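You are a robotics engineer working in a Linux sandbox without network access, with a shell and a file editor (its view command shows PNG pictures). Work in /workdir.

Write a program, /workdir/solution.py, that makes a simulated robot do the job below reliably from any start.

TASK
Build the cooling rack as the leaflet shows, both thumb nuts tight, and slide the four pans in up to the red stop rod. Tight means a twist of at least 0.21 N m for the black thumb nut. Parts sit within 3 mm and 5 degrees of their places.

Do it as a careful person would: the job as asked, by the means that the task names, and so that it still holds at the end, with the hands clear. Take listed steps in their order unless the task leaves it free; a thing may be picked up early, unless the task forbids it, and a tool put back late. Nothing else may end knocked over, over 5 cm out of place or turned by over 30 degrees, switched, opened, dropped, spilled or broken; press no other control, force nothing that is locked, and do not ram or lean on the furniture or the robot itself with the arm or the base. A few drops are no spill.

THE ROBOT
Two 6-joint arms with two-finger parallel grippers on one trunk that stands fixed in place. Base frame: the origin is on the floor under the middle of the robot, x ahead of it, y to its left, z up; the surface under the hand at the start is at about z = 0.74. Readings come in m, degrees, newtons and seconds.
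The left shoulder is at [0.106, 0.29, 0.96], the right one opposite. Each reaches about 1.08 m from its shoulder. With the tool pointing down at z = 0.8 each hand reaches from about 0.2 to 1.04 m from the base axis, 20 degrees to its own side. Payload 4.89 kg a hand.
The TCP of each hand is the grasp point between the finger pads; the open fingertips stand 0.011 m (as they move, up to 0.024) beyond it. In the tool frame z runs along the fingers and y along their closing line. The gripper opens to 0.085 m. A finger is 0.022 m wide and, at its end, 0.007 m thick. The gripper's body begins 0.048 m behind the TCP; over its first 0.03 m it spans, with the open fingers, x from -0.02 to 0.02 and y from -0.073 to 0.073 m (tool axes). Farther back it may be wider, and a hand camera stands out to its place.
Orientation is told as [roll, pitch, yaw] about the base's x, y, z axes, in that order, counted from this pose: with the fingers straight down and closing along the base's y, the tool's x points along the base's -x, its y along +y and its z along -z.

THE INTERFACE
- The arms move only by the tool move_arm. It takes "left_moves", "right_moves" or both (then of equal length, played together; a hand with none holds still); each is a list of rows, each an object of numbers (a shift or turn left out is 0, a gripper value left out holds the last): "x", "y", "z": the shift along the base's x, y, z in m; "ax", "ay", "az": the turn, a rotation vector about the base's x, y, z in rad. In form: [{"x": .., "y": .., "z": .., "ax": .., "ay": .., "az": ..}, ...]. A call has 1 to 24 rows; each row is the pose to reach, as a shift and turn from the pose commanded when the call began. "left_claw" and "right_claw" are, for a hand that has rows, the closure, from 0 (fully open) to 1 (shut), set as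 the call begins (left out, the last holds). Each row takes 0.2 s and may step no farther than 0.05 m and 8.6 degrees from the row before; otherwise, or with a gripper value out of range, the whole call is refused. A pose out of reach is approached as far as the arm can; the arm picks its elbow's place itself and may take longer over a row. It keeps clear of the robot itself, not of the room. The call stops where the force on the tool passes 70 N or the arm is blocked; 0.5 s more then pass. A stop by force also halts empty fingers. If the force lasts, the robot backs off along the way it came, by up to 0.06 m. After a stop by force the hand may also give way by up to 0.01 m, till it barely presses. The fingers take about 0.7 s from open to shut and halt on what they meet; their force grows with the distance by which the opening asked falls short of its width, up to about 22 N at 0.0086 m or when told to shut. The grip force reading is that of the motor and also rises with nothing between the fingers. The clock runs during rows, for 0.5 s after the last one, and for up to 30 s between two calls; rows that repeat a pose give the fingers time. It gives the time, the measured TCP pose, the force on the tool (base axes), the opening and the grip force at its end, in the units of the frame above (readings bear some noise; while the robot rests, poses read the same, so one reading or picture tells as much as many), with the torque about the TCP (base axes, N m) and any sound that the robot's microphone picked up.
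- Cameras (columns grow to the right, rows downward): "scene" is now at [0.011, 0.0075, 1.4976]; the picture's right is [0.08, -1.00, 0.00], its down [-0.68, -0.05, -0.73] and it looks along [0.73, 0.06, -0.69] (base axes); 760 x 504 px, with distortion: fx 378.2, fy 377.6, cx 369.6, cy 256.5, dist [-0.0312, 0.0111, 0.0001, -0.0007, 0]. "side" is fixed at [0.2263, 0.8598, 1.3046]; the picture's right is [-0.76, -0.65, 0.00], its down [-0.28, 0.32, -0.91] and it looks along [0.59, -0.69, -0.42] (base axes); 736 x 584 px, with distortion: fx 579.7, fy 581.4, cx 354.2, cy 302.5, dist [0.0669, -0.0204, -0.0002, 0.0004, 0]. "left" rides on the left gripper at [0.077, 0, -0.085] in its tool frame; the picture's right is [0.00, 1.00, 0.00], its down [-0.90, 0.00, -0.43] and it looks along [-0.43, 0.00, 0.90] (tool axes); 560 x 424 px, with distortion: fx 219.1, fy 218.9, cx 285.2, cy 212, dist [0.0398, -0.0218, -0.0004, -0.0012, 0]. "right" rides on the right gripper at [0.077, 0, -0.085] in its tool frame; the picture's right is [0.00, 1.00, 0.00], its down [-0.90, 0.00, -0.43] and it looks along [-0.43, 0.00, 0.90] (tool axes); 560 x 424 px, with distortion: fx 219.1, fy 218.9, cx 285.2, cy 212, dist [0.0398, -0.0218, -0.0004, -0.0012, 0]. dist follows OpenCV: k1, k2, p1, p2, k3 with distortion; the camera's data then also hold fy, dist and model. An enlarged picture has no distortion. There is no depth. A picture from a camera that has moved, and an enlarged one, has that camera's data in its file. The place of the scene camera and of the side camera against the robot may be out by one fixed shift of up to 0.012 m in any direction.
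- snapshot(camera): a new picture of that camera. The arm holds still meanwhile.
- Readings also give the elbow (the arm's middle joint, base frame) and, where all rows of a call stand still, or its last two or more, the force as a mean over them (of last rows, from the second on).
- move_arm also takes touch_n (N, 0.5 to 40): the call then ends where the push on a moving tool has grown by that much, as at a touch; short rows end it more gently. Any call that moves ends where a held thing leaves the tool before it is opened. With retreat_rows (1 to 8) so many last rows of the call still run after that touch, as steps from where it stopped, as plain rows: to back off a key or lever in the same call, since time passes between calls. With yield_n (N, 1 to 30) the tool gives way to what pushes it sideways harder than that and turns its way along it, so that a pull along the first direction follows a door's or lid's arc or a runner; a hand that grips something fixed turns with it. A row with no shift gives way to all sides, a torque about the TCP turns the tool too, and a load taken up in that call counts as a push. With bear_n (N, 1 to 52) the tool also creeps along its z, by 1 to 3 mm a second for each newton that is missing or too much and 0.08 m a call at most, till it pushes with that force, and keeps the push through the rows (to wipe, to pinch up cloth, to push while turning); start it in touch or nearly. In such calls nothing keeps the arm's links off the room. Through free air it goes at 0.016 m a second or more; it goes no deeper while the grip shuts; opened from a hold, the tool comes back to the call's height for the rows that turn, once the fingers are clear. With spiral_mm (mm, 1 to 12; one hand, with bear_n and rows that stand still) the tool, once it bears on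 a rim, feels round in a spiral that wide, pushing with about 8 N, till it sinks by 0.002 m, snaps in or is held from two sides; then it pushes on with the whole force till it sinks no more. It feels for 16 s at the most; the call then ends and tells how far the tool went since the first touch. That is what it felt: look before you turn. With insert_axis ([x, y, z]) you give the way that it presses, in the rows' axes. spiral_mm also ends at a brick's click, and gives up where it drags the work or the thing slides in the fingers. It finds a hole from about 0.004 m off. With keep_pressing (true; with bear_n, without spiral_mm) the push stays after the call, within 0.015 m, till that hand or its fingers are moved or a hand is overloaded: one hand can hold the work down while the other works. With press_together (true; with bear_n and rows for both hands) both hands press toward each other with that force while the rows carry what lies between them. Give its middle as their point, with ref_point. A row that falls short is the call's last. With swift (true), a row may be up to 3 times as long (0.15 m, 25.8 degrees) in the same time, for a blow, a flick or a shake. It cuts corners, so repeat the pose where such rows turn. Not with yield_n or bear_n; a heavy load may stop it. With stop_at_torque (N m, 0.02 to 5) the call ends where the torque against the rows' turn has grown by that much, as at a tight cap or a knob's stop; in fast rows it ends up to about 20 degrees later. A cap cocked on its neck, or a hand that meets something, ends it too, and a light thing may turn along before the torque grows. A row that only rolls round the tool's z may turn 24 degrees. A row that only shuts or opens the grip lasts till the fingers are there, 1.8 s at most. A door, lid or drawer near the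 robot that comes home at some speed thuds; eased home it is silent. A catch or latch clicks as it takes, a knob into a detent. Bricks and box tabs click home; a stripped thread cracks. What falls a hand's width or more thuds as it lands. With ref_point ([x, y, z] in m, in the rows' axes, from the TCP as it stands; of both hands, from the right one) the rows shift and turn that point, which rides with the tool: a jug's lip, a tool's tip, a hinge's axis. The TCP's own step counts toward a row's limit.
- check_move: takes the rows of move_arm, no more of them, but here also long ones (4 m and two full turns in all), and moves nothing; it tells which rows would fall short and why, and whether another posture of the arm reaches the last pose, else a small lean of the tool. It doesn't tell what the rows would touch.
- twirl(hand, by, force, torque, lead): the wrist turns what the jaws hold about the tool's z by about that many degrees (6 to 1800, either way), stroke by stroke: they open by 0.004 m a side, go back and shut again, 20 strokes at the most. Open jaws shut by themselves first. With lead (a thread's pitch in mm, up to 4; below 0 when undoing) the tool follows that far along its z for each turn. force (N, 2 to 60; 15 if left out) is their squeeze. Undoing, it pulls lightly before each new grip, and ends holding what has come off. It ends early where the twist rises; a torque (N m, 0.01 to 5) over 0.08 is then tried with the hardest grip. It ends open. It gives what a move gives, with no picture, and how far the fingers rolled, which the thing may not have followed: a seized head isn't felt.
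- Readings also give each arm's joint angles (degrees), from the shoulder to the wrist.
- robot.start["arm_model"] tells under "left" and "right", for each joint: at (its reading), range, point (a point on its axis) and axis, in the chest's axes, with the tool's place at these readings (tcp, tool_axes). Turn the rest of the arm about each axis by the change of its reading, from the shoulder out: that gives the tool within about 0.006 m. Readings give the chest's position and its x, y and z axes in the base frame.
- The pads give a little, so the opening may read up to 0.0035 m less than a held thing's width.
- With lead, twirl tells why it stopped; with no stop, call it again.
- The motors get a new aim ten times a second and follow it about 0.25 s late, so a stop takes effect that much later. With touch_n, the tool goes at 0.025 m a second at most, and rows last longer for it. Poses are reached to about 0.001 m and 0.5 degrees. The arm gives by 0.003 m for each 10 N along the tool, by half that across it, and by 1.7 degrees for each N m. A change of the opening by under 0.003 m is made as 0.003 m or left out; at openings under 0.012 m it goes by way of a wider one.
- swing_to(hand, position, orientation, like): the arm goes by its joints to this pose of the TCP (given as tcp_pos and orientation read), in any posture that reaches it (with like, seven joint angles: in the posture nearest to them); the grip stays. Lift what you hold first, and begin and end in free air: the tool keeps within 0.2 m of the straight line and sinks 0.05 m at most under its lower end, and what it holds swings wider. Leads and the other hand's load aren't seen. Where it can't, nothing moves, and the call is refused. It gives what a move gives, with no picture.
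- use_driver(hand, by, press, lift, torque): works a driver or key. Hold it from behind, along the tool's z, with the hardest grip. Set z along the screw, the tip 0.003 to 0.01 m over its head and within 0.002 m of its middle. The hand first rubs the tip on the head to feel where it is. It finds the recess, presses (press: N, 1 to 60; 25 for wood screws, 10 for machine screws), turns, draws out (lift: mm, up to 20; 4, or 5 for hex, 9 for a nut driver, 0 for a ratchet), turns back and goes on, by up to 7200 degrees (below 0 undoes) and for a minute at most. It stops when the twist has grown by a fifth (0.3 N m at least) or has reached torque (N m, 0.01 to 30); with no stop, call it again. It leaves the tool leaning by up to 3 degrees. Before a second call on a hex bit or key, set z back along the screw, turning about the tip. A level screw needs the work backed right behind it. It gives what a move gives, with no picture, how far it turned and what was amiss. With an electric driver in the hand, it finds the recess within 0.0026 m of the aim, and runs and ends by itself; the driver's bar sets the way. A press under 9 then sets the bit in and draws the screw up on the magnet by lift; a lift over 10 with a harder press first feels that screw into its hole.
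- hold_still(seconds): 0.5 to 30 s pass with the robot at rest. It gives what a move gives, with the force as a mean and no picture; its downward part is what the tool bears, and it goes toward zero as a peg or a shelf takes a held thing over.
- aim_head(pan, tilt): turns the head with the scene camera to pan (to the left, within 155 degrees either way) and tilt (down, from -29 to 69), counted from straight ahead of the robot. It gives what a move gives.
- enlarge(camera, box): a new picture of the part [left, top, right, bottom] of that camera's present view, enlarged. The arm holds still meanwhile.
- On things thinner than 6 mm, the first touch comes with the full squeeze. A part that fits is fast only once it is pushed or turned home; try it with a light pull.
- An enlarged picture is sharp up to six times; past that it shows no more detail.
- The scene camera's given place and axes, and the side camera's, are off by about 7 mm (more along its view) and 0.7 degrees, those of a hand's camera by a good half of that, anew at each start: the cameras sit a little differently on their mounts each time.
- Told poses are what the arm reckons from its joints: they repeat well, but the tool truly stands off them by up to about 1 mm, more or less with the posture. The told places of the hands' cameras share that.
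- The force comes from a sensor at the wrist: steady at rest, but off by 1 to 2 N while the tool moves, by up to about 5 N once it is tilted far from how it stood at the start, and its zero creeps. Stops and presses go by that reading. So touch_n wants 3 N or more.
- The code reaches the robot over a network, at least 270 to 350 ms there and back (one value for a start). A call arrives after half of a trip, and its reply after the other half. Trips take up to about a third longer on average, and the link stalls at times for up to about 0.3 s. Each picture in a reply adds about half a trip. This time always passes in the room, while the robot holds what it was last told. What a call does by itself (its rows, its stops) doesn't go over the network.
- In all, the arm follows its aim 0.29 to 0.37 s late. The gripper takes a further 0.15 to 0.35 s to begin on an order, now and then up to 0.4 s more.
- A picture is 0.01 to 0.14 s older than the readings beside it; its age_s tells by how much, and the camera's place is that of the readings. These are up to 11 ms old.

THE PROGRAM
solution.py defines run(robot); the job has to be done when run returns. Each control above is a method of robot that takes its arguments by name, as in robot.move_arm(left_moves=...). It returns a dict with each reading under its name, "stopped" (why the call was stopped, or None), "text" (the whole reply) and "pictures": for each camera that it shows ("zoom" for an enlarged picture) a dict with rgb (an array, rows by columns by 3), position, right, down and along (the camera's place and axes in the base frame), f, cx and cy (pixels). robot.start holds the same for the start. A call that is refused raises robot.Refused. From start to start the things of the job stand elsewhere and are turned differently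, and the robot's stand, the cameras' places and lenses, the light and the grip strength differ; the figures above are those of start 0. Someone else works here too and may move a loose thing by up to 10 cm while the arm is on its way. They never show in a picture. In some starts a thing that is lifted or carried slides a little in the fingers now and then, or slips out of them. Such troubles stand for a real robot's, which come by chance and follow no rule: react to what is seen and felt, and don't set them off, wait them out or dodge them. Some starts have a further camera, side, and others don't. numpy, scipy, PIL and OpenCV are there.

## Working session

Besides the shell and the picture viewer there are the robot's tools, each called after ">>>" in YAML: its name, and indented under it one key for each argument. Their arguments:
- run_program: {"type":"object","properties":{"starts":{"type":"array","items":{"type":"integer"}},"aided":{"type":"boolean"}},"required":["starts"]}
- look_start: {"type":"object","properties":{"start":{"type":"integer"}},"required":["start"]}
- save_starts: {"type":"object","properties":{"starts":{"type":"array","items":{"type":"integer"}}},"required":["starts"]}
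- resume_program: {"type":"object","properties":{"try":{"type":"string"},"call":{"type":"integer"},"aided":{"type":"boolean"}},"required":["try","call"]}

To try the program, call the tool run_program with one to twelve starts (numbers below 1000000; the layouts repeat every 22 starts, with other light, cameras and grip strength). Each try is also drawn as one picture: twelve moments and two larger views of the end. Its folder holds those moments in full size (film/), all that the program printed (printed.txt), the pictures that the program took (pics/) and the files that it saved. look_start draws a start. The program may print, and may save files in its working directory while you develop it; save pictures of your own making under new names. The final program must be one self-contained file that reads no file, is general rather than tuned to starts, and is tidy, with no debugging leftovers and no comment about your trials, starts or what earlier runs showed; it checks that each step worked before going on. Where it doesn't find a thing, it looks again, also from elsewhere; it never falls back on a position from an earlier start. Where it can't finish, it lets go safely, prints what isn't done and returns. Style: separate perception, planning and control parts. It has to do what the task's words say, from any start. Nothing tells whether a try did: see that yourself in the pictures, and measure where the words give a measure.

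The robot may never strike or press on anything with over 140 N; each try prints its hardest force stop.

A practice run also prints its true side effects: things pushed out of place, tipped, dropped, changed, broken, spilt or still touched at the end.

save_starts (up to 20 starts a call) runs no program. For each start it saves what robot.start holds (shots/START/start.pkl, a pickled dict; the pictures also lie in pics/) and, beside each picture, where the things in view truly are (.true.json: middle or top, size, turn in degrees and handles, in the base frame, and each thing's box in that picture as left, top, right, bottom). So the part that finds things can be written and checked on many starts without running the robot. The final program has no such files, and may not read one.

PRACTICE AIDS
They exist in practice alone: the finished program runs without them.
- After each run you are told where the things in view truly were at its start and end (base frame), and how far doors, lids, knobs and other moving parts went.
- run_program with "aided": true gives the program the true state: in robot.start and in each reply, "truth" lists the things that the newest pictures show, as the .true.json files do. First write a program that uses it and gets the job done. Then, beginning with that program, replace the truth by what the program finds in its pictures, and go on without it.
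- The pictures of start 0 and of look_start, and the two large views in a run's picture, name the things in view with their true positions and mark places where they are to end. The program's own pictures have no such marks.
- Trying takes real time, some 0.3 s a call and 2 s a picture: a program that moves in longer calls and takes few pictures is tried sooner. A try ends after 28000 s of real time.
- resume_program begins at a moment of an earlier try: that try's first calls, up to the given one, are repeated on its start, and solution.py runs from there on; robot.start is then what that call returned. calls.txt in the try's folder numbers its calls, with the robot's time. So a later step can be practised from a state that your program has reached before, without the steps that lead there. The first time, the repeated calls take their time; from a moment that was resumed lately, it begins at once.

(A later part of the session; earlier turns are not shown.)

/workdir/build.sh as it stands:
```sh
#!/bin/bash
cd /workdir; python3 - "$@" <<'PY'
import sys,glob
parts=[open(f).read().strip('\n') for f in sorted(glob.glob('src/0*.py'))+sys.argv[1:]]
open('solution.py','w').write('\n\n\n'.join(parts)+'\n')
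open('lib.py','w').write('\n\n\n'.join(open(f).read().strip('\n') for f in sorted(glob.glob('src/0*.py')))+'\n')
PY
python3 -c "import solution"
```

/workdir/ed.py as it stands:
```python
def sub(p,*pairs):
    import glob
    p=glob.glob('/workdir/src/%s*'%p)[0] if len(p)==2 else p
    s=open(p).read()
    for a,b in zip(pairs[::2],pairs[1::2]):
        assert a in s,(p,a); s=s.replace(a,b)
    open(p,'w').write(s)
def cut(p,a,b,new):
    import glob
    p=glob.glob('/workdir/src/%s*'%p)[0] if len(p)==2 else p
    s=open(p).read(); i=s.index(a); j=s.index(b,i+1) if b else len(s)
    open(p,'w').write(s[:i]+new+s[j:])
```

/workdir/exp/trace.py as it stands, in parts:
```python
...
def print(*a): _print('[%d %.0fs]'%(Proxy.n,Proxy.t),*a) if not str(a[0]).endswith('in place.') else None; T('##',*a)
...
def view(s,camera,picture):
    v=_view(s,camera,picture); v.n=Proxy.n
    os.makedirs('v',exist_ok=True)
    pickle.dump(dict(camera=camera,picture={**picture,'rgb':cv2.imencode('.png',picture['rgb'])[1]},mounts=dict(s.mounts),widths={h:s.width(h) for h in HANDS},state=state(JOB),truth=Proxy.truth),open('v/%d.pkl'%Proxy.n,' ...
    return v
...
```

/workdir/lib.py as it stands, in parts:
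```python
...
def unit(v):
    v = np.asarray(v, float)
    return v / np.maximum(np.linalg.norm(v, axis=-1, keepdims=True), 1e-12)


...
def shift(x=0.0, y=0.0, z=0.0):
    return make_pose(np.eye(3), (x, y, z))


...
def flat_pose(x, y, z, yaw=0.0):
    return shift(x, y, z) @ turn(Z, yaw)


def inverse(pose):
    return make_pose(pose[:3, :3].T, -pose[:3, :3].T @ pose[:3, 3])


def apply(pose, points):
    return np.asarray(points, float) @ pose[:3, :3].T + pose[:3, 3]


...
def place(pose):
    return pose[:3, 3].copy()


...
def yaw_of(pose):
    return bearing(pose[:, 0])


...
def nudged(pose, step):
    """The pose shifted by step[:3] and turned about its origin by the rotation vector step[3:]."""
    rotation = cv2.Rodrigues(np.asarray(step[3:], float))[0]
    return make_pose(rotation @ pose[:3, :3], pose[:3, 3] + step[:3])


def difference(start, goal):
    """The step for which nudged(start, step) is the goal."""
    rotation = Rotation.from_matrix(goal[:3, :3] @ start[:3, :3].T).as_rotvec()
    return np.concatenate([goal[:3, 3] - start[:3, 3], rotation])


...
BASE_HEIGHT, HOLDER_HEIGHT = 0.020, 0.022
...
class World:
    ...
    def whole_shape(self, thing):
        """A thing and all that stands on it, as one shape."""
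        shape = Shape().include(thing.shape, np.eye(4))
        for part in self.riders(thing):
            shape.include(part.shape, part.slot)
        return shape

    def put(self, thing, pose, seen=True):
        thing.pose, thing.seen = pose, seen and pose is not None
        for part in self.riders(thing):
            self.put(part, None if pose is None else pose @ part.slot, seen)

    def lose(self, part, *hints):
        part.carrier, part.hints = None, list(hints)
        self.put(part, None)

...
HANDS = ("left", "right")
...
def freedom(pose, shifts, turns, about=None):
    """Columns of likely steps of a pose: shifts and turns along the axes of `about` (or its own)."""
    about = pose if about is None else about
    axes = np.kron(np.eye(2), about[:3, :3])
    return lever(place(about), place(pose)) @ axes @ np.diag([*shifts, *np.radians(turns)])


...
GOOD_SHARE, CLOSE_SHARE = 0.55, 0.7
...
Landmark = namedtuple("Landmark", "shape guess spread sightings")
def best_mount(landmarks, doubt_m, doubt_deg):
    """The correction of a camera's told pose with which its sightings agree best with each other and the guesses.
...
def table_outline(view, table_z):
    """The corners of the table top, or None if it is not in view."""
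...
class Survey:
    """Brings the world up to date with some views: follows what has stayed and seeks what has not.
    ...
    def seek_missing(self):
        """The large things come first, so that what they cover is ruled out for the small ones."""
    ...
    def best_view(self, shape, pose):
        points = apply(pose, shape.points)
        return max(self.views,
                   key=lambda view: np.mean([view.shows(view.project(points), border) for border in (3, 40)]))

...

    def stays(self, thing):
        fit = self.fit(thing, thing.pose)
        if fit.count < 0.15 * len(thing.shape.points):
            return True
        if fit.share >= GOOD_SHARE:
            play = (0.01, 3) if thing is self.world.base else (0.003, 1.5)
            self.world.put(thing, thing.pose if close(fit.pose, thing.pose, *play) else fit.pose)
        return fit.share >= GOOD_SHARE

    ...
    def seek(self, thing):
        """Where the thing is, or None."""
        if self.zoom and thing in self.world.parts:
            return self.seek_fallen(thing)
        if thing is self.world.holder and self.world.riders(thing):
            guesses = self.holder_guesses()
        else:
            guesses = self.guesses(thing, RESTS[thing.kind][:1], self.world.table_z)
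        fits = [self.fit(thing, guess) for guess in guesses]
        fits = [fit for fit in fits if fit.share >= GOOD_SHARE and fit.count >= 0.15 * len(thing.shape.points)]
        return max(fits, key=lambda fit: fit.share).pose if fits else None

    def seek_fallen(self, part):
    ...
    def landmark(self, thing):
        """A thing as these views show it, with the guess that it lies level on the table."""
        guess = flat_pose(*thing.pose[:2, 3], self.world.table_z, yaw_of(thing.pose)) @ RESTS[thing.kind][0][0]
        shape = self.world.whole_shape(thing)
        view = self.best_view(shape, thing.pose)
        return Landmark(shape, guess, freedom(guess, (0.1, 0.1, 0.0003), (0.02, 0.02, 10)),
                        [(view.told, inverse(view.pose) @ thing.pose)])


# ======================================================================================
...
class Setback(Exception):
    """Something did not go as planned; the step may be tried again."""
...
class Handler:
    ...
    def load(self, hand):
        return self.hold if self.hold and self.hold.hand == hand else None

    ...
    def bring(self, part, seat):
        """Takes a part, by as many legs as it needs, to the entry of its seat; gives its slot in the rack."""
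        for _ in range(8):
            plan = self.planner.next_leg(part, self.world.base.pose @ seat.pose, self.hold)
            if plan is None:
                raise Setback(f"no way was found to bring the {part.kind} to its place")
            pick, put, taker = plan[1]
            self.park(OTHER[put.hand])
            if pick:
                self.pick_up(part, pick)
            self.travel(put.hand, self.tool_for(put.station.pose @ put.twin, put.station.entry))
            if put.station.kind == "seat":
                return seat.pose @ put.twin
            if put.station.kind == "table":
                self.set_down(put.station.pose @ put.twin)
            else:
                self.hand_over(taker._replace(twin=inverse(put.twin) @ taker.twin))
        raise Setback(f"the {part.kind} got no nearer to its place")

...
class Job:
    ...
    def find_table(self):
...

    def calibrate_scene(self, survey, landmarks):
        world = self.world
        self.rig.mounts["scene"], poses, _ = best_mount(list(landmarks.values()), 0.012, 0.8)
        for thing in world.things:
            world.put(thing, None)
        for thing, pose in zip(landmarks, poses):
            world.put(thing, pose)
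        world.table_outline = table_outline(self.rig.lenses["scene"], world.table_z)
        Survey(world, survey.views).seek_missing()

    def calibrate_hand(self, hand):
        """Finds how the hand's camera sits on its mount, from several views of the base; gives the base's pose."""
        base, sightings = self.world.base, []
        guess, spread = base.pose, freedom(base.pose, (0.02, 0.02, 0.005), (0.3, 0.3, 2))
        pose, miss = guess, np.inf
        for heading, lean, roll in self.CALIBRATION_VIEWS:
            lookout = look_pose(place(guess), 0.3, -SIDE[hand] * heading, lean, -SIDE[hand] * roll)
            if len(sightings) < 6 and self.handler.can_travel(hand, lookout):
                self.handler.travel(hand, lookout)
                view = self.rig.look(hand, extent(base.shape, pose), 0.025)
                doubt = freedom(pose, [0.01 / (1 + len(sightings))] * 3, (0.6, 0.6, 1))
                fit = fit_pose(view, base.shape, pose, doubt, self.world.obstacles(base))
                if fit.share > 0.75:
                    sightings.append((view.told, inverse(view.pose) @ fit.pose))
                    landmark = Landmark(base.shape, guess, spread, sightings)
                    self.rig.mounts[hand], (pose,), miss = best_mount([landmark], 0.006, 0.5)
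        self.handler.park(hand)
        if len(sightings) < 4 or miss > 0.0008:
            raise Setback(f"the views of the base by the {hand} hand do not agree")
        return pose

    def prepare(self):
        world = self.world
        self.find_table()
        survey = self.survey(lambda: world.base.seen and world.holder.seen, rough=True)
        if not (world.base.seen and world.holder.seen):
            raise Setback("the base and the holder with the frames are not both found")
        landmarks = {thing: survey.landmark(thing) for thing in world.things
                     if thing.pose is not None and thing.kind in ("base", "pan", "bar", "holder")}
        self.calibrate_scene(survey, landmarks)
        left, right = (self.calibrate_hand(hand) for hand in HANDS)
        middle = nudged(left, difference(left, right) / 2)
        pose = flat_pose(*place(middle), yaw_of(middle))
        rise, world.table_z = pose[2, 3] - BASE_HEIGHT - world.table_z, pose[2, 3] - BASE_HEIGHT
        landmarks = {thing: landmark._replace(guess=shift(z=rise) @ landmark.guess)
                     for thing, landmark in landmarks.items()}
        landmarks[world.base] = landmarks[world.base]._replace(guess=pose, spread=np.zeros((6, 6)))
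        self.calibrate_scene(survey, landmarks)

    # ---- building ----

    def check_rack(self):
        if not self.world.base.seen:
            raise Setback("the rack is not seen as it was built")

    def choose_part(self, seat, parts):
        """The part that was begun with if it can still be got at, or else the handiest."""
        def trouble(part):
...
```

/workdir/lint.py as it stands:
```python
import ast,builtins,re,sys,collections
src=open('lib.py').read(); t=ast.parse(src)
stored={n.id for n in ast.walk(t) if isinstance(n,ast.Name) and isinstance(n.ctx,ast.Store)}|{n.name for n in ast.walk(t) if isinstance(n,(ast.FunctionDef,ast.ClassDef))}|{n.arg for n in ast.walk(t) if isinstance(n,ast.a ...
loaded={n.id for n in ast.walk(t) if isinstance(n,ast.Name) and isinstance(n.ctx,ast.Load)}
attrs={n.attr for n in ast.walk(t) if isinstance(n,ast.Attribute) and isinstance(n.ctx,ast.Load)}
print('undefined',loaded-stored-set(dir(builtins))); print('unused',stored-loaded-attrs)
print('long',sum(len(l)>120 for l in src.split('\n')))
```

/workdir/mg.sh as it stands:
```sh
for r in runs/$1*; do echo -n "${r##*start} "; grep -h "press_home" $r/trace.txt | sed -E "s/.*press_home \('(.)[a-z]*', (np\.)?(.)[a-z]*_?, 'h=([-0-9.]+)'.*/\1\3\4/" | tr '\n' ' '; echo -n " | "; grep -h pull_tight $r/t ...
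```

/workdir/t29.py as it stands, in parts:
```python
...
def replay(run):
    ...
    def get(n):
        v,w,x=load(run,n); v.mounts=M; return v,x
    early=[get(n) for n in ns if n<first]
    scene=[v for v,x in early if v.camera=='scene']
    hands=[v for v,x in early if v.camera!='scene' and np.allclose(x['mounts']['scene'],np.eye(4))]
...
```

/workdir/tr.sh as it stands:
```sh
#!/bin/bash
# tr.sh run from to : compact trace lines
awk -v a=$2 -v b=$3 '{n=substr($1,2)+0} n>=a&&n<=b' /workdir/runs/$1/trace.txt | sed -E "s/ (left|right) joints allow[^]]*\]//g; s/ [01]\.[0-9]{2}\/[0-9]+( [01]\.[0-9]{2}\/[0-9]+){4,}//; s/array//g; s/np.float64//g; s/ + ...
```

```bash
cd /workdir && python3 - <<'E'
from ed import *
sub('04',
'''    def stays(self, thing):
        fit = self.fit(thing, thing.pose)
''',
'''    def fit_resting(self, thing, guess):
        """As `fit`, but moved along the line of sight to the height of the guess, which is the surer of the two."""
        fit, middle = self.fit(thing, guess), self.world.whole_shape(thing).middle
        ray = apply(fit.pose, middle) - place(self.views[0].pose)
        rise = apply(guess, middle)[2] - apply(fit.pose, middle)[2]
        return fit._replace(pose=shift(*rise * ray / ray[2]) @ fit.pose)

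    def stays(self, thing):
        fit = self.fit_resting(thing, thing.pose)
''',
'''        fits = [self.fit(thing, guess) for guess in guesses]
        fits = [fit for fit in fits if fit.share >= GOOD_SHARE and fit.count >= 0.15 * len(thing.shape.points)]
        return max(fits, key=lambda fit: fit.share).pose if fits else None
''',
'''        fits, few = [self.fit_resting(thing, guess) for guess in guesses], 0.15 * len(thing.shape.points)
        fits = [fit for fit in fits if fit.share >= GOOD_SHARE and fit.count >= few]
        return max(fits, key=lambda fit: fit.share * fit.count / (fit.count + few)).pose if fits else None
''',
'''        view = self.best_view(shape, thing.pose)
        return Landmark(shape, guess, freedom(guess, (0.1, 0.1, 0.0003), (0.02, 0.02, 10)),
                        [(view.told, inverse(view.pose) @ thing.pose)])''',
'''        view = self.best_view(shape, thing.pose)
        ray = unit(thing.middle - place(view.pose))
        fits = [self.fit(thing, shift(*depth * ray) @ thing.pose) for depth in np.linspace(-0.06, 0.06, 7)]
        seen = inverse(view.pose) @ max(fits, key=lambda fit: fit.share).pose
        return Landmark(shape, guess, freedom(guess, (0.1, 0.1, 0.0003), (0.02, 0.02, 10)), [(view.told, seen)])''')
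sub('t29.py',
"        v,w,x=load(run,n); v.mounts=M; return v,x",
"        v,w,x=load(run,n); v.mounts=M\n        if v.camera=='scene' and os.environ.get('P'): v.told=v.told@nudged(np.eye(4),float(os.environ['P'])*np.random.default_rng(s).normal(size=6)*[.005,.005,.009,.007,.007,.007])\n        return v,x")
E
./build.sh exp/trace.py
export OMP_NUM_THREADS=1 OPENBLAS_NUM_THREADS=1; python t29.py 70 1 7 17; P=2.5 python t29.py $(seq 30 59)
```

```text
1 12s hv0 [ 2.8 3.2 -0.9 -0.5 1.5 0. ] f3 f3 r3 b2 p0 p4 p2 p2 n0 n1 dz -0..0 | le100 ba100 ho78 ba98 nu93 nu92 pa93 pa96 pa82 pa88
70 12s hv2 [ 3.1 10.7 29. -0.4 0.2 0.1] f1 f1 r1 b1 p0 p0 p0 p0 n0 n1 dz -0..0 | le100 ba100 ho73 ba96 nu97 nu86 pa93 pa95 pa80 pa89
17 11s hv0 [ -4.6 7.8 -15.2 -0. -0.4 -0.1] f1 f1 r1 b1 p0 p0 p0 p0 n0 n1 dz -0..0 | le100 ba100 ho73 ba98 nu92 nu97 pa97 pa96 pa83 pa96
7 11s hv0 [ 0.1 -6.9 19.6 0.6 -0.7 0.1] f0 f0 r0 b0 p0 p0 p0 p0 n0 n0 dz -0..0 | le100 ba100 ho80 ba98 nu92 nu90 pa97 pa96 pa82 pa94
worst-per-start percentiles [1.49 1.84 2.49 3.47]
59 FAIL the base and the holder with the frames are not both found
55 FAIL the base and the holder with the frames are not both found
43 FAIL the base and the holder with the frames are not both found
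42 FAIL the base and the holder with the frames are not both found
40 FAIL the base and the holder with the frames are not both found
33 FAIL the base and the holder with the frames are not both found
36 13s hv0 [15. 9.6 16.3 0.5 -1.4 0.8] f4 f4 r4 b2 p1 p1 p2 p2 n2 n1 dz -1..0 | le99 ba100 ho74 ba98 nu99 nu91 pa95 pa97 pa89 pa97
31 13s hv0 [ 4.5 -1.9 -6. 0.7 -1.1 -0.7] f2 f1 r2 b4 p2 p2 p0 p0 n4 n2 dz -0..0 | le99 ba99 ho72 ba98 nu97 nu91 pa96 pa96 pa83 pa95
46 12s hv0 [ 8.1 -14.2 4.7 -0.6 1.4 0.9] f4 f3 r3 b1 p1 p0 p1 p2 n2 n2 dz -0..0 | le98 ba100 ho81 ba97 nu94 nu92 pa95 pa98 pa88 pa95
53 12s hv0 [ -3.7 -4.8 -26. 0.6 1. -0.7] f3 f3 r3 b0 p0 p2 p2 p2 n1 n1 dz -0..1 | le98 ba100 ho71 ba99 nu97 nu93 pa96 pa95 pa79 pa94
49 12s hv0 [ -8. -12. -6.5 1.4 0.6 -0.5] f2 f1 r1 b0 p0 p2 p1 p0 n2 n1 dz -0..1 | le100 ba100 ho77 ba98 nu93 nu90 pa95 pa96 pa84 pa97
58 12s hv0 [-6.4 -7.3 36.4 1.6 1.7 0.2] f2 f2 r2 b2 p2 p0 p2 p1 n2 n2 dz -0..1 | le100 ba100 ho75 ba98 nu98 nu90 pa92 pa96 pa90 pa98
44 15s hv2 [-20.4 2.2 7.1 -2.2 -0.8 -0.9] f2 f2 r2 b1 p1 p0 p2 p1 n2 n2 dz -0..0 | le100 ba100 ho69 ba99 nu94 nu95 pa97 pa96 pa77 pa92
39 13s hv0 [-3.8 4.7 -6.8 0.9 0.9 -0.2] f2 f1 r1 b2 p0 p1 p0 p0 n2 n2 dz -0..0 | le100 ba100 ho71 ba98 nu96 nu92 pa96 pa96 pa82 pa96
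worst-per-start percentiles [ 1.79  2.58  4.34 99.  ]
```

```bash
cd /workdir && python3 - <<'E'
from ed import *
cut('08','    def calibrate_scene(','    def calibrate_hand(','''    def calibrate_scene(self, survey, base_pose=None):
        """Finds how the scene camera sits, from what lies level on the table and from the base's pose, once known."""
        world = self.world
        landmarks = {thing: survey.landmark(thing) for thing in world.things
                     if thing.seen and thing.kind in ("base", "pan", "bar", "holder")}
        if base_pose is not None:
            landmarks[world.base] = landmarks[world.base]._replace(guess=base_pose, spread=np.zeros((6, 6)))
        self.rig.mounts["scene"], poses, _ = best_mount(list(landmarks.values()), 0.012, 0.8)
        for thing in world.things:
            world.put(thing, None)
        for thing, pose in zip(landmarks, poses):
            world.put(thing, pose)
        world.table_outline = table_outline(self.rig.lenses["scene"], world.table_z)
        Survey(world, survey.views).seek_missing()

''')
cut('08','    def prepare(','    # ---- building ----','''    def find(self, thing):
        survey = self.survey(lambda: thing.seen, rough=True)
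        if not thing.seen:
            raise Setback(f"the {thing.kind} is not found")
        return survey

    def prepare(self):
        world = self.world
        self.find_table()
        survey = self.find(world.base)
        self.calibrate_scene(survey)
        if not world.holder.seen:
            self.find(world.holder)
        left, right = (self.calibrate_hand(hand) for hand in HANDS)
        middle = nudged(left, difference(left, right) / 2)
        world.table_z = middle[2, 3] - BASE_HEIGHT
        self.calibrate_scene(survey, flat_pose(*place(middle), yaw_of(middle)))

''')
E
./build.sh exp/trace.py; python lint.py; export OMP_NUM_THREADS=1 OPENBLAS_NUM_THREADS=1; P=2.5 python t29.py $(seq 30 59) 70 | head -9
```

```text
undefined set()
unused {'__init__', '_'}
long 0
55 FAIL the base is not found
36 16s hv0 [15.6 10.6 16.7 0.5 -1.5 0.8] f4 f4 r4 b2 p1 p1 p2 p1 n2 n1 dz -1..0 | le99 ba100 ho74 ba98 nu99 nu91 pa94 pa97 pa89 pa97
40 15s hv0 [12.6 17.9 14.5 -0.5 0.9 0.9] f3 f3 r4 b0 p0 p0 p0 p0 n0 n1 dz -2..0 | le98 ba100 ho67 ba98 nu92 nu97 pa94 pa92 pa73 pa90
31 16s hv0 [ 5.4 -1.2 -6.2 0.8 -1.1 -0.6] f1 f0 r1 b4 p2 p2 p0 p0 n3 n2 dz -0..0 | le99 ba99 ho71 ba98 nu97 nu91 pa96 pa96 pa83 pa95
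46 17s hv0 [ 7.6 -14.3 4.5 -0.6 1.4 0.9] f3 f3 r3 b1 p1 p0 p1 p2 n2 n2 dz -0..0 | le98 ba100 ho81 ba97 nu95 nu92 pa96 pa98 pa88 pa95
53 17s hv0 [ -5.8 -1.9 -25.4 0.7 1.1 -0.7] f2 f3 r2 b1 p0 p0 p2 p2 n0 n1 dz -0..0 | le98 ba100 ho71 ba99 nu97 nu93 pa95 pa95 pa80 pa94
44 16s hv0 [-21. -1.9 8. -2.4 -0.8 -0.9] f2 f3 r3 b1 p1 p0 p2 p1 n1 n1 dz -0..0 | le100 ba100 ho68 ba99 nu94 nu97 pa97 pa96 pa77 pa93
54 17s hv0 [ 21.4 2.5 -31.6 -2.1 0.7 -1. ] f1 f2 r2 b2 p2 p1 p0 p0 n2 n2 dz -0..0 | le98 ba100 ho69 ba99 nu95 nu89 pa95 pa96 pa77 pa97
35 17s hv0 [ 7.3 -12.2 -30.6 -1.2 -1.7 0.1] f2 f2 r2 b0 p0 p0 p1 p0 n0 n0 dz -1..0 | le100 ba100 ho76 ba99 nu94 nu93 pa94 pa97 pa81 pa95
```

```bash
cd /workdir && python3 - <<'E'
from ed import *
sub('07','''            if plan is None:
                raise Setback(f"no way was found''','''            if plan is None:
                if part.carrier is None:
                    self.world.lose(part, part.pose)
                raise Setback(f"no way was found''')
E
./build.sh exp/trace.py
export OMP_NUM_THREADS=1 OPENBLAS_NUM_THREADS=1; timeout 560 python t29.py $(seq 0 29) $(seq 60 77) | (head -4; tail -1)
```

```text
64 17s hv0 [ 2.4 0.4 14.5 0.1 -0.3 -0.4] f3 f3 r3 b0 p0 p0 p0 p0 n1 n1 dz -2..0 | le100 ba100 ho69 ba98 nu92 nu92 pa97 pa96 pa85 pa92
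13 17s hv0 [ 3.3 0.2 15.4 -0.4 -0.1 0.2] f1 f1 r0 b2 p1 p1 p1 p1 n3 n2 dz -1..0 | le100 ba100 ho75 ba99 nu91 nu97 pa96 pa96 pa79 pa92
1 16s hv0 [ 1.8 4. -0.9 -0.4 1.6 0. ] f3 f2 r2 b2 p0 p1 p2 p2 n0 n1 dz -0..0 | le100 ba100 ho78 ba98 nu93 nu92 pa93 pa96 pa82 pa87
73 17s hv0 [-5.4 8.3 8. 0.5 0.8 0.1] f3 f2 r2 b1 p0 p1 p1 p1 n2 n1 dz -0..0 | le99 ba100 ho75 ba98 nu93 nu89 pa97 pa95 pa81 pa96
```

```bash
cd /workdir && bash mg.sh 024; ./tr.sh 024_start76 96 104 . 200; grep -h "misfit" runs/024_*/trace.txt | sed -E "s/.*misfit \('([a-z]*)', array\(\[([^]]*)\].*/\1,\2/" | awk -F, '{n=sqrt($2*$2+$3*$3+$4*$4); printf "%.1f %s %s %s %s\n", n,$1,$2,$3,$4}' | sort -rn | head -8
```

```text
66 fT-0.8 fT-0.9 rT-1.9 bT-0.6 nT6.4 nT6.6  | 0.29@2225 0.33@2200 
67 fT-0.6 fT-1.1 rT-0.6 bT0.1 nT6.2 nT6.5  | 0.29@2199 0.33@2242 
68 fT-0.8 fT-0.0 rT-1.3 bT-0.4 nT6.5 nT6.3  | 0.35@2185 0.37@2200 
69 fT-0.7 fT-0.3 rT-1.4 bT-0.4 nT5.9 nT6.3  | 0.35@2175 0.36@2176 
70 fT-0.4 fT-0.4 rT-2.0  | 
71 fT-1.0 fT-0.4 rT-1.2 bT0.2 nT6.2 nT6.0  | 0.34@2175 0.36@2197 
72 fT-1.4 fT-0.6 rT-1.7 bT-1.3 nT5.7 nT6.2  | 0.33@2194 0.33@2187 
73 fT-1.2 fT-0.1 rT-0.9 bT-0.3 nT5.9 nT6.4  | 0.28@2189 0.24@2193 0.36@2200 
74 fT-0.0 fT-0.3 rT0.2 bT-0.0 nT5.6 nT6.0  | 0.34@2178 0.33@2239 
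75 fT-1.6 fT-0.4 rT-0.9 bT-0.6 nT6.2 nT6.5  | 0.39@2257 0.36@2150 
76 fT-1.2 fT-0.7 rT-1.4 bT-0.3 nT6.3 nT6.4  | 0.35@2182 0.34@2176 
77 fT-0.6 fT-0.1 rT-1.2 bT-0.4 nT5.9 nT6.2  | 0.28@2187 0.37@2184 
[96 230s] survey le[1109 -314 870] ba[870 -50 749] ho[869 405 748] ba[ 866 -447 753] nu[ 857 -527 746] nu[ 667 -480 746] pa[ 701 -270 749] pa[ 891 -289 749] pa[959 202 749] pa[766 194 749]
[96 230s] next_leg ((0.8) right 1 seat) 
[97 236s] mv r 13 [0.8251 -0.4407 0.8273] [-0.4 -30.0 -9.4] F [0.4 -0.5 -0.6] M [0.03 0.01 0.04] w 0.0359 0.1
[98 236s] locate (bar ([ 1.2 0.8 -0.1 -0.  -0.2 -0.2])) 0.89/181 0.91/181 0.91/181
[99 241s] mv r 6 {touch_n: 6} [0.8556 -0.4436 0.7761] [0.1 -30.0 -10.2] F [0.2 -0.1 -0.6] M [-0.03 -0.01 0.05] w 0.0359 0.1
[100 243s] mv r 1 [0.8556 -0.4427 0.7761] [0.1 -30.0 -10.2] F [0.4 -0.1 -0.5] M [-0.03 0.03 0.04] w 0.0 21.6
[101 245s] mv r 1 [0.8556 -0.4427 0.7761] [0.1 -30.0 -10.2] F [0.3 -0.1 -0.5] M [-0.02 0.02 0.04] w 0.0359 0.0
[102 247s] mv r 6 [0.8261 -0.4378 0.8273] [0.1 -30.0 -10.2] F [0.5 -0.2 -1.1] M [0.01 -0.02 0.04] w 0.0359 0.0
[102 247s] install raised [0.90/113 0.90/113 0.97/373 0.99/385 0.78/371 0.98/387 0.89/181 0.91/181 0.91/181]
[102 247s] ## Trying again: the fingers did not close on the bar alone.
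[102 247s] ===== top bar
[103 250s] mv r 13 [0.4001 -0.7601 0.9998] [0.1 -0.5 -0.2] F [0.0 -0.1 -0.3] M [0.01 0.01 0.01] w 0.0359 0.1
4.7 pan -4.5  -1.2  -0. 
2.1 pan  0.9  -1.9   0.2
2.0 rod  1.4  -0.4  -1.3
1.8 nut -1.7   0.6   0.1
1.7 rod  1.   -0.5  -1.3
1.7 rod  1.   -0.4  -1.3
1.6 pan  1.5  -0.4   0.2
1.5 pan  1.3   0.6   0.4
```

```bash
cd /workdir && ./tr.sh 024_start76 103 108 'survey|fit_fallen' 200; cat > t30.py <<'E'
import re,glob,sys,numpy as np
idle=[]
for r in sorted(glob.glob('runs/%s_*'%sys.argv[1])):
    L=open(r+'/trace.txt').read().split('\n')
    for i,l in enumerate(L):
        if 'pull_tight (' in l:
            k=i-1; seq=[]
            while ' mv ' in L[k] and 'swift' not in L[k]:
                m=float(re.search(r"M \[[^,]*,[^,]*, ([-0-9.]+)\]",L[k]).group(1)); w=float(re.search(r" w ([0-9.]+)",L[k]).group(1)); seq.append((m,w)); k-=1
            seq=seq[::-1]; idle+=[np.var([m for m,w in s],ddof=1) for s in (seq[:3],seq[-3:])]
            v=float(re.search(r"\(([-0-9.]+)",l).group(1))
            if v<0.32: print(r[-7:],'%.2f'%v,' '.join('%d'%round(100*m) for m,w in seq[:3]),'|',' '.join('%d/%.1f'%(round(100*m),w*1000) for m,w in seq[3:-3]),'|',' '.join('%d'%round(100*m) for m,w in seq[-3:]))
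print('noise',np.sqrt(np.mean(idle)))
E
python t30.py 024; python t30.py 023
```

```text
[106 250s] fit_fallen (bar 1 ([ 853 -415 753]) tilt 179 merit 0.38)
[107 250s] fit_fallen (bar 6 ([ 788 -411 753]) tilt 0 merit 0.89)
[107 250s] survey le[1109 -314 870] ba[870 -50 749] ho[869 405 748] ba[ 788 -411 753] nu[ 857 -527 746] nu[ 667 -480 746] pa[ 701 -270 749] pa[ 891 -289 749] pa[959 202 749] pa[766 194 749]
start66 0.29 3 3 4 | 3/27.7 15/27.7 18/27.7 22/27.7 23/27.7 16/27.7 14/27.1 7/26.7 2/26.4 23/26.1 31/26.1 33/26.1 38/26.1 39/26.1 | 11 8 9
start67 0.30 1 2 1 | 2/27.6 17/27.6 23/27.6 30/27.6 32/27.9 28/27.9 27/27.9 23/27.9 20/27.9 14/27.6 | 1 2 1
start73 0.28 0 0 0 | 0/28.1 15/28.1 20/28.1 24/28.1 26/28.1 29/28.1 28/28.1 25/28.1 22/28.1 18/27.7 14/27.7 | -2 -2 -2
start73 0.25 -4 -2 -3 | -4/27.7 12/27.7 15/27.7 19/27.7 21/27.7 23/28.1 21/28.1 18/28.1 14/28.1 17/27.7 10/27.7 10/27.4 | -1 -1 0
start77 0.28 -2 -1 -1 | -2/28.1 22/28.1 22/28.1 26/28.1 20/28.1 30/27.5 24/27.5 19/27.3 10/26.7 | -3 -2 -2
noise 0.007071067811865474
start56 0.31 -7 -9 -6 | -8/26.1 14/26.1 18/26.1 24/26.1 35/26.1 | 0 1 2
start57 0.24 0 -1 0 | 0/27.5 12/27.5 18/27.5 21/27.5 26/27.5 21/27.5 13/27.2 10/26.9 -1/26.4 | -1 -1 -1
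start59 0.31 0 -1 0 | 0/27.6 16/27.6 17/27.6 22/27.6 26/27.6 32/27.6 30/27.6 26/28.0 21/28.0 18/28.0 18/28.0 | 0 0 1
start59 0.30 6 6 6 | 6/26.8 13/26.0 36/26.0 47/26.0 | 12 12 12
start60 0.01 -6 -8 -6 | -7/27.7 -10/27.7 -10/27.7 -11/27.7 -12/27.7 -7/27.7 -6/27.7 -2/27.7 | -6 -4 -4
start61 0.18 1 0 0 | 0/28.1 17/28.1 19/28.1 15/27.5 10/27.5 9/27.2 7/26.9 -2/26.4 | 0 1 0
start61 0.20 0 0 0 | 0/28.1 17/28.1 21/28.1 19/28.1 15/27.5 12/27.5 8/27.2 3/26.9 | -1 -1 0
start61 0.30 2 1 1 | 3/27.5 31/27.5 31/27.5 26/28.1 25/28.1 22/28.1 18/28.1 14/27.5 | 0 0 0
start61 0.11 1 0 1 | 2/27.5 14/27.5 9/27.2 2/26.9 -4/26.4 | 0 0 1
start64 0.30 -1 -2 0 | 0/28.1 10/28.1 12/28.1 14/28.1 19/28.1 20/28.1 32/28.1 27/28.1 24/27.6 19/27.6 15/27.1 | -1 0 -1
noise 0.006521405955174383
```

```bash
cd /workdir && ./build.sh && rm -f trace.txt && python lint.py; rm -rf keep/src025; cp -r src keep/src025; grep -nE "open\(|pickle|truth|import os|debug|TODO|trial[^s]|start [0-9]" solution.py; cat src/00*.py; sed -n '1,/^class Thing/p' src/01*.py
```

```text
undefined set()
unused {'_', '__init__'}
long 0
678:        """For each trial step of the pose, the mean edge strength found under the shape's edges."""
"""Builds the cooling rack of the leaflet and slides the four pans in."""
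import contextlib
import copy
import itertools
import math
from collections import namedtuple
from functools import cached_property, partial
from operator import itemgetter

import cv2
import numpy as np
from scipy import ndimage
from scipy.optimize import least_squares
from scipy.spatial.distance import cdist
from scipy.spatial.transform import Rotation

# ======================================================================================
# Geometry: poses are 4 x 4 matrices, lengths are in metres, angles in degrees
# ======================================================================================

X, Y, Z = np.eye(3)
TOOL_DOWN = np.diag([-1.0, 1.0, -1.0, 1.0])


def unit(v):
    v = np.asarray(v, float)
    return v / np.maximum(np.linalg.norm(v, axis=-1, keepdims=True), 1e-12)


def norm(v):
    return float(np.linalg.norm(v))


def dots(a, b):
    return np.sum(a * b, axis=-1)


def wrap(angle, period=360.0):
    return (angle + period / 2) % period - period / 2


def make_pose(rotation, position):
    pose = np.eye(4)
    pose[:3, :3], pose[:3, 3] = rotation, position
    return pose


def shift(x=0.0, y=0.0, z=0.0):
    return make_pose(np.eye(3), (x, y, z))


def turn(axis, angle):
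    return make_pose(cv2.Rodrigues(unit(axis) * math.radians(angle))[0], 0.0)


def flat_pose(x, y, z, yaw=0.0):
    return shift(x, y, z) @ turn(Z, yaw)


def inverse(pose):
    return make_pose(pose[:3, :3].T, -pose[:3, :3].T @ pose[:3, 3])


def apply(pose, points):
    return np.asarray(points, float) @ pose[:3, :3].T + pose[:3, 3]


def apply_each(poses, points):
    return points @ poses[:, :3, :3].transpose(0, 2, 1) + poses[:, None, :3, 3]


def place(pose):
    return pose[:3, 3].copy()


def bearing(v):
    return math.degrees(math.atan2(v[1], v[0]))


def yaw_of(pose):
    return bearing(pose[:, 0])


def tilt_of(pose):
    return math.degrees(math.acos(np.clip(pose[2, 2], -1, 1)))


def nudged(pose, step):
    """The pose shifted by step[:3] and turned about its origin by the rotation vector step[3:]."""
    rotation = cv2.Rodrigues(np.asarray(step[3:], float))[0]
    return make_pose(rotation @ pose[:3, :3], pose[:3, 3] + step[:3])


def difference(start, goal):
    """The step for which nudged(start, step) is the goal."""
    rotation = Rotation.from_matrix(goal[:3, :3] @ start[:3, :3].T).as_rotvec()
    return np.concatenate([goal[:3, 3] - start[:3, 3], rotation])


def gap(a, b):
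    """Distance and angle between two poses."""
    step = difference(a, b)
    return norm(step[:3]), math.degrees(norm(step[3:]))


def close(a, b, distance, angle):
    return bool(np.all(np.less(gap(a, b), (distance, angle))))


def between(start, goal, step_m, step_deg):
    """Evenly spaced poses from just after the start up to the goal."""
    step = difference(start, goal)
    count = max(1, math.ceil(max(norm(step[:3]) / step_m, math.degrees(norm(step[3:])) / step_deg)))
    return [nudged(start, step * (k + 1) / count) for k in range(count)]


def tool_pose(position, heading=0.0, lean=0.0, roll=0.0):
    """Fingers point down, swung up by lean toward the heading; at roll 0 the camera trails them."""
    return shift(*position) @ turn(Z, heading) @ turn(Y, -lean) @ turn(Z, roll) @ TOOL_DOWN
# ======================================================================================
# Models, part 1: the kit's parts and their places in the rack
# ======================================================================================

def spokes(count):
    angles = np.arange(count) * 2 * math.pi / count
    return np.column_stack([np.cos(angles), np.sin(angles), np.zeros(count)])


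def box_corners(box):
    return np.array(list(itertools.product(*np.transpose(box))))


def extent(shape, *poses):
    """The corners of a shape's bounds at each of the poses."""
    return np.vstack([apply(pose, box_corners(shape.bounds)) for pose in poses])


def box_distance(box, points):
    """Distance of points from a box (low and high corner); below zero inside it."""
    outside = np.array([np.maximum(box[0, k] - points[..., k], points[..., k] - box[1, k]) for k in range(3)])
    return np.sqrt(np.sum(np.maximum(outside, 0) ** 2, axis=0)) + np.minimum(outside.max(axis=0), 0)


class Shape:
    """Edges and hulls to look for in a picture, blocks that hide what lies behind them, solids to keep clear of."""

    def __init__(self, spacing=0.004):
        self.spacing = spacing
        self.points, self.tangents = np.zeros((0, 3)), np.zeros((0, 3))
        self.blocks, self.solids, self.hulls, self.posts = [], [], [], []

    def _add(self, points, tangents):
        self.points = np.vstack([self.points, points])
        self.tangents = np.vstack([self.tangents, np.broadcast_to(tangents, points.shape)])
        return self

    def _spread(self, length):
        count = max(1, round(length / self.spacing))
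        return (np.arange(count)[:, None] + 0.5) / count

    def line(self, a, b):
        a, b = np.array(a, float), np.array(b, float)
        return self._add(a + self._spread(norm(b - a)) * (b - a), unit(b - a))

    def loop(self, corners, z):
        for a, b in zip(corners, np.roll(corners, 1, axis=0)):
            self.line((*a, z), (*b, z))
        return self

    def circle(self, x, y, z, radius, count=20):
        return self._add((x, y, z) + radius * spokes(count), np.cross(Z, spokes(count)))

    def solid(self, xs, ys, zs):
        self.solids.append(np.sort([xs, ys, zs], axis=1).T)
        self.hulls.append(box_corners(self.solids[-1]))
        return self

    def block(self, xs, ys, zs):
        self.blocks.append(self.solid(xs, ys, zs).solids[-1])
        return self

    def box(self, xs, ys, zs, lower_edges=True):
        corners = [(xs[0], ys[0]), (xs[1], ys[0]), (xs[1], ys[1]), (xs[0], ys[1])]
        self.loop(corners, zs[1])
        if lower_edges:
            self.loop(corners, zs[0])
        for corner in corners:
            self.line((*corner, zs[0]), (*corner, zs[1]))
        return self.block(xs, ys, zs)

    def drum(self, x, y, zs, radius):
        """An upright cylinder, of which no edges are looked for."""
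        angles = np.radians((10, 27, 45, 63, 80) if radius > 0.01 else (45,))
        for dx, dy in 0.99 * radius * np.column_stack([np.cos(angles), np.sin(angles)]):
            self.blocks.append(np.array([(x - dx, y - dy, zs[0]), (x + dx, y + dy, zs[1])]))
        self.solids.append(np.array([(x - radius, y - radius, zs[0]), (x + radius, y + radius, zs[1])]))
        self.hulls.append(np.vstack([(x, y, z) + radius * spokes(12) for z in zs]))
        return self

    def post(self, x, y, zs, radius):
        """An upright cylinder, of which the two flanks show."""
        self.posts.append(((x, y, zs[0]) + self._spread(zs[1] - zs[0]) * (zs[1] - zs[0]) * Z, radius))
        return self.drum(x, y, zs, radius)

    def include(self, other, pose):
        """Adds another shape, which stands upright and square in this one's axes."""
        self.posts += [(apply(pose, axis), radius) for axis, radius in other.posts]
        self.blocks += [np.sort(apply(pose, box), axis=0) for box in other.blocks]
        self.solids += [np.sort(apply(pose, box), axis=0) for box in other.solids]
        self.hulls += [apply(pose, hull) for hull in other.hulls]
        return self._add(apply(pose, other.points), other.tangents @ pose[:3, :3].T)

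    @cached_property
    def bounds(self):
        corners = np.vstack(self.solids)
        return np.array([corners.min(axis=0), corners.max(axis=0)])

    @property
    def middle(self):
        return self.bounds.mean(axis=0)

    @cached_property
    def skin(self):
        """Points spread thinly over the solids."""
        points = np.vstack([list(itertools.product(*(np.linspace(a, b, 2 + int((b - a) / 0.02)) for a, b in box.T)))
                            for box in self.solids])
        return points[np.unique(np.floor(points / 0.008), axis=0, return_index=True)[1]]

    def edges(self, eye):
        """Points and directions of all edges, as seen from an eye in the shape's own axes."""
        points, tangents = [self.points], [self.tangents]
        for axis, radius in self.posts:
            aside = radius * unit(np.cross(Z, eye - axis[0]))
            points += [axis + aside, axis - aside]
            tangents.append(np.tile(Z, (2 * len(axis), 1)))
        return np.vstack(points), np.vstack(tangents)

    def hides(self, pose, eye, points):
        """Which of the points this shape, standing at the pose, hides from the eye."""
        back = inverse(pose)
        points = np.ascontiguousarray(apply(back, points).T)
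        rays = apply(back, eye)[:, None] - points
        rays = 1 / np.where(np.abs(rays) < 1e-9, 1e-9, rays)

        def pierced(box):
            a, b = (box[0, :, None] + 1e-4 - points) * rays, (box[1, :, None] - 1e-4 - points) * rays
            enter, leave = np.minimum(a, b).max(axis=0), np.maximum(a, b).min(axis=0)
            return (enter < leave) & (leave > 0) & (enter < 1)

        hidden = pierced(self.bounds)
        return np.any([pierced(box) for box in self.blocks], axis=0) if hidden.any() else hidden

    def distance(self, pose, points, reach):
        """How far the points are from the solids; beyond `reach` it is only a lower bound."""
        points = apply(inverse(pose), points)
        distances = box_distance(self.bounds, points)
        near = distances < reach
        if near.any():
            distances[near] = np.min([box_distance(box, points[near]) for box in self.solids], axis=0)
        return distances


TABLE_HEIGHT = 0.74
BASE_HEIGHT, HOLDER_HEIGHT = 0.020, 0.022
PEG_LENGTH, PEG_RADIUS = 0.015, 0.0045
FRAME_TOP, STUD_TOP = 0.185, 0.205
LEDGE_TOPS = [0.030 + 0.038 * level for level in range(4)]
ROD_TOP, ROD_RADIUS = 0.168, 0.00587
BAR_PLATE, BAR_TOP = 0.008, 0.028
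NUT_HEIGHT, NUT_RADIUS = 0.014, 0.01413
THREAD_LENGTH, THREAD_PITCH = 0.007, 0.0012
PAN_HEIGHT = 0.020
LEAFLET_HALF, LEAFLET_TOP = 0.213, np.array([0.151, 0.0, 0.264])


def rounded_corners(half_x, half_y, radius):
    signs = [(1, 1), (-1, 1), (-1, -1), (1, -1)]
    return [(sx * (half_x - radius) + radius * math.cos(angle), sy * (half_y - radius) + radius * math.sin(angle))
            for k, (sx, sy) in enumerate(signs) for angle in (k + np.arange(4) / 3) * math.pi / 2]


def base_shape():
    """Origin in the middle of the top face; the rod's hole lies toward +x."""
    shape = Shape().box((-0.082, 0.082), (-0.125, 0.125), (-BASE_HEIGHT, 0), lower_edges=False)
    for x, y in [(-0.06, 0.1), (-0.06, -0.1), (0.04, 0.1), (0.04, -0.1), (0.063, 0.0)]:
        shape.circle(x, y, 0, 0.005)
    return shape


def frame_shape():
    """Origin under the foot plate, midway between the pegs; the ledges point toward -y."""
    shape = Shape().box((-0.065, 0.065), (-0.022, 0.012), (0, 0.004))
    shape.box((-0.0548, 0.0548), (-0.0058, 0.0058), (0.1733, FRAME_TOP)).post(0, 0, (FRAME_TOP, STUD_TOP), 0.0028)
    for x in (-0.05, 0.05):
        shape.block((x - 0.0049, x + 0.0049), (-0.0049, 0.0049), (0.004, 0.1733))
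        shape.drum(x, 0, (-PEG_LENGTH, 0), PEG_RADIUS)
        for dx, dy in itertools.product((-0.0049, 0.0049), repeat=2):
            shape.line((x + dx, dy, 0.004), (x + dx, dy, 0.1733))
    for z in LEDGE_TOPS:
        shape.box((-0.065, 0.065), (-0.0242, -0.0025), (z - 0.0025, z))
        shape.box((-0.045, 0.045), (-0.005, -0.0025), (z, z + 0.012), lower_edges=False)
    return shape


def rod_shape():
    """Origin under the collar."""
    shape = Shape().post(0, 0, (0.004, ROD_TOP), ROD_RADIUS)
    shape.circle(0, 0, 0.004, 0.013, 40).circle(0, 0, ROD_TOP, ROD_RADIUS, 32)
    return shape.drum(0, 0, (0, 0.004), 0.013).drum(0, 0, (-PEG_LENGTH, 0), PEG_RADIUS)


def bar_shape():
    """Origin in the middle of the underside; the bar runs along y."""
    shape = Shape().box((-0.014, 0.014), (-0.116, 0.116), (0, BAR_PLATE))
    shape.block((-0.008, 0.008), (-0.045, 0.045), (BAR_PLATE, BAR_TOP))
    return shape.circle(0, 0.1, BAR_PLATE, 0.0037).circle(0, -0.1, BAR_PLATE, 0.0037)


def nut_shape():
    """Origin in the middle of the boss on its underside."""
    shape = Shape(0.0015).post(0, 0, (0.003, NUT_HEIGHT), NUT_RADIUS).drum(0, 0, (0, 0.003), 0.007)
    for z, radius, count in ((NUT_HEIGHT, NUT_RADIUS, 48), (NUT_HEIGHT, 0.0033, 24),
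                             (0.003, NUT_RADIUS, 48), (0, 0.007, 32), (0, 0.0033, 24)):
        shape.circle(0, 0, z, radius, count)
    return shape


def pan_shape():
    """Origin in the middle of the underside; the long sides run along y."""
    shape = Shape().loop(rounded_corners(0.065, 0.092, 0.020), PAN_HEIGHT)
    shape.loop(rounded_corners(0.059, 0.086, 0.016), PAN_HEIGHT).loop(rounded_corners(0.051, 0.078, 0.012), 0.0018)
    for side in (-1, 1):
        shape.block((side * 0.059, side * 0.062), (-0.084, 0.084), (0, PAN_HEIGHT))
        shape.block((-0.057, 0.057), (side * 0.086, side * 0.089), (0, PAN_HEIGHT))
        shape.solid((side * 0.059, side * 0.065), (-0.08, 0.08), (0.017, PAN_HEIGHT))
        shape.solid((-0.053, 0.053), (side * 0.086, side * 0.092), (0.017, PAN_HEIGHT))
    return shape.block((-0.057, 0.057), (-0.084, 0.084), (0, 0.0018))


def holder_shape():
    """Origin in the middle of the top face; the rod's end lies toward -x."""
    return Shape().box((-0.11, 0.11), (-0.055, 0.055), (-HOLDER_HEIGHT, 0), lower_edges=False)


def leaflet_shape():
    """Origin in the middle of the lower edge; the sheet leans back toward +x."""
    shape, aside = Shape(0.01), LEAFLET_HALF * Y
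    corners = [aside, -aside, LEAFLET_TOP - aside, LEAFLET_TOP + aside]
    for a, b in zip(corners, np.roll(corners, 1, axis=0)):
        shape.line(a, b)
    depth, _, height = LEAFLET_TOP
    for k in range(12):
        shape.solid((depth * k / 12, depth), (-LEAFLET_HALF, LEAFLET_HALF), (0, height * (k + 1) / 12))
    return shape.block((depth * 0.95, depth), (0.01 - LEAFLET_HALF, LEAFLET_HALF - 0.01), (0, height * 0.9))


SHAPES = {"base": base_shape(), "frame": frame_shape(), "rod": rod_shape(), "bar": bar_shape(), "nut": nut_shape(),
          "pan": pan_shape(), "holder": holder_shape(), "leaflet": leaflet_shape()}

# The bodies of the nut and the bar look alike both ways up, but one face is plain and the other bears a boss or a
# handle. `flip` swaps the faces; in a picture, the plain one is smoother than `roughest`.
PlainFace = namedtuple("PlainFace", "flip normal points roughest")
PLAIN_FACES = {
    "nut": PlainFace(shift(z=NUT_HEIGHT + 0.003) @ turn(Y, 180), Z,
                     np.vstack([radius * spokes(36) for radius in np.linspace(0.0055, 0.0105, 11)]) + NUT_HEIGHT * Z,
                     0.3),
    "bar": PlainFace(shift(z=BAR_PLATE) @ turn(Y, 180), -Z,
                     np.mgrid[-0.011:0.011:23j, -0.06:0.06:31j, 0:1].reshape(3, -1).T, 0.045)}

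Seat = namedtuple("Seat", "name kind colour pose")

# The leaflet's steps in their order; the poses are in the base's axes.
SEATS = [Seat("right side frame", "frame", "dark", shift(-0.01, -0.1) @ turn(Z, 180)),
         Seat("left side frame", "frame", "dark", shift(-0.01, 0.1)),
         Seat("stop rod", "rod", "red", shift(0.063)),
         Seat("top bar", "bar", "wood", shift(-0.01, 0, FRAME_TOP)),
         Seat("right thumb nut", "nut", "dark", shift(-0.01, -0.1, FRAME_TOP + BAR_PLATE)),
         Seat("left thumb nut", "nut", "dark", shift(-0.01, 0.1, FRAME_TOP + BAR_PLATE)),
         Seat("lower black pan", "pan", "dark", shift(-0.0088, 0, LEDGE_TOPS[0])),
         Seat("lower silver pan", "pan", "pale", shift(-0.0088, 0, LEDGE_TOPS[1])),
         Seat("upper black pan", "pan", "dark", shift(-0.0088, 0, LEDGE_TOPS[2])),
         Seat("upper silver pan", "pan", "pale", shift(-0.0088, 0, LEDGE_TOPS[3]))]

HOLDER_SLOTS = {"frame": [shift(0.035, -0.03), shift(0.035, 0.03)], "rod": [shift(-0.085, -0.005)]}
IN_HAND = "in hand"


class Thing:
```

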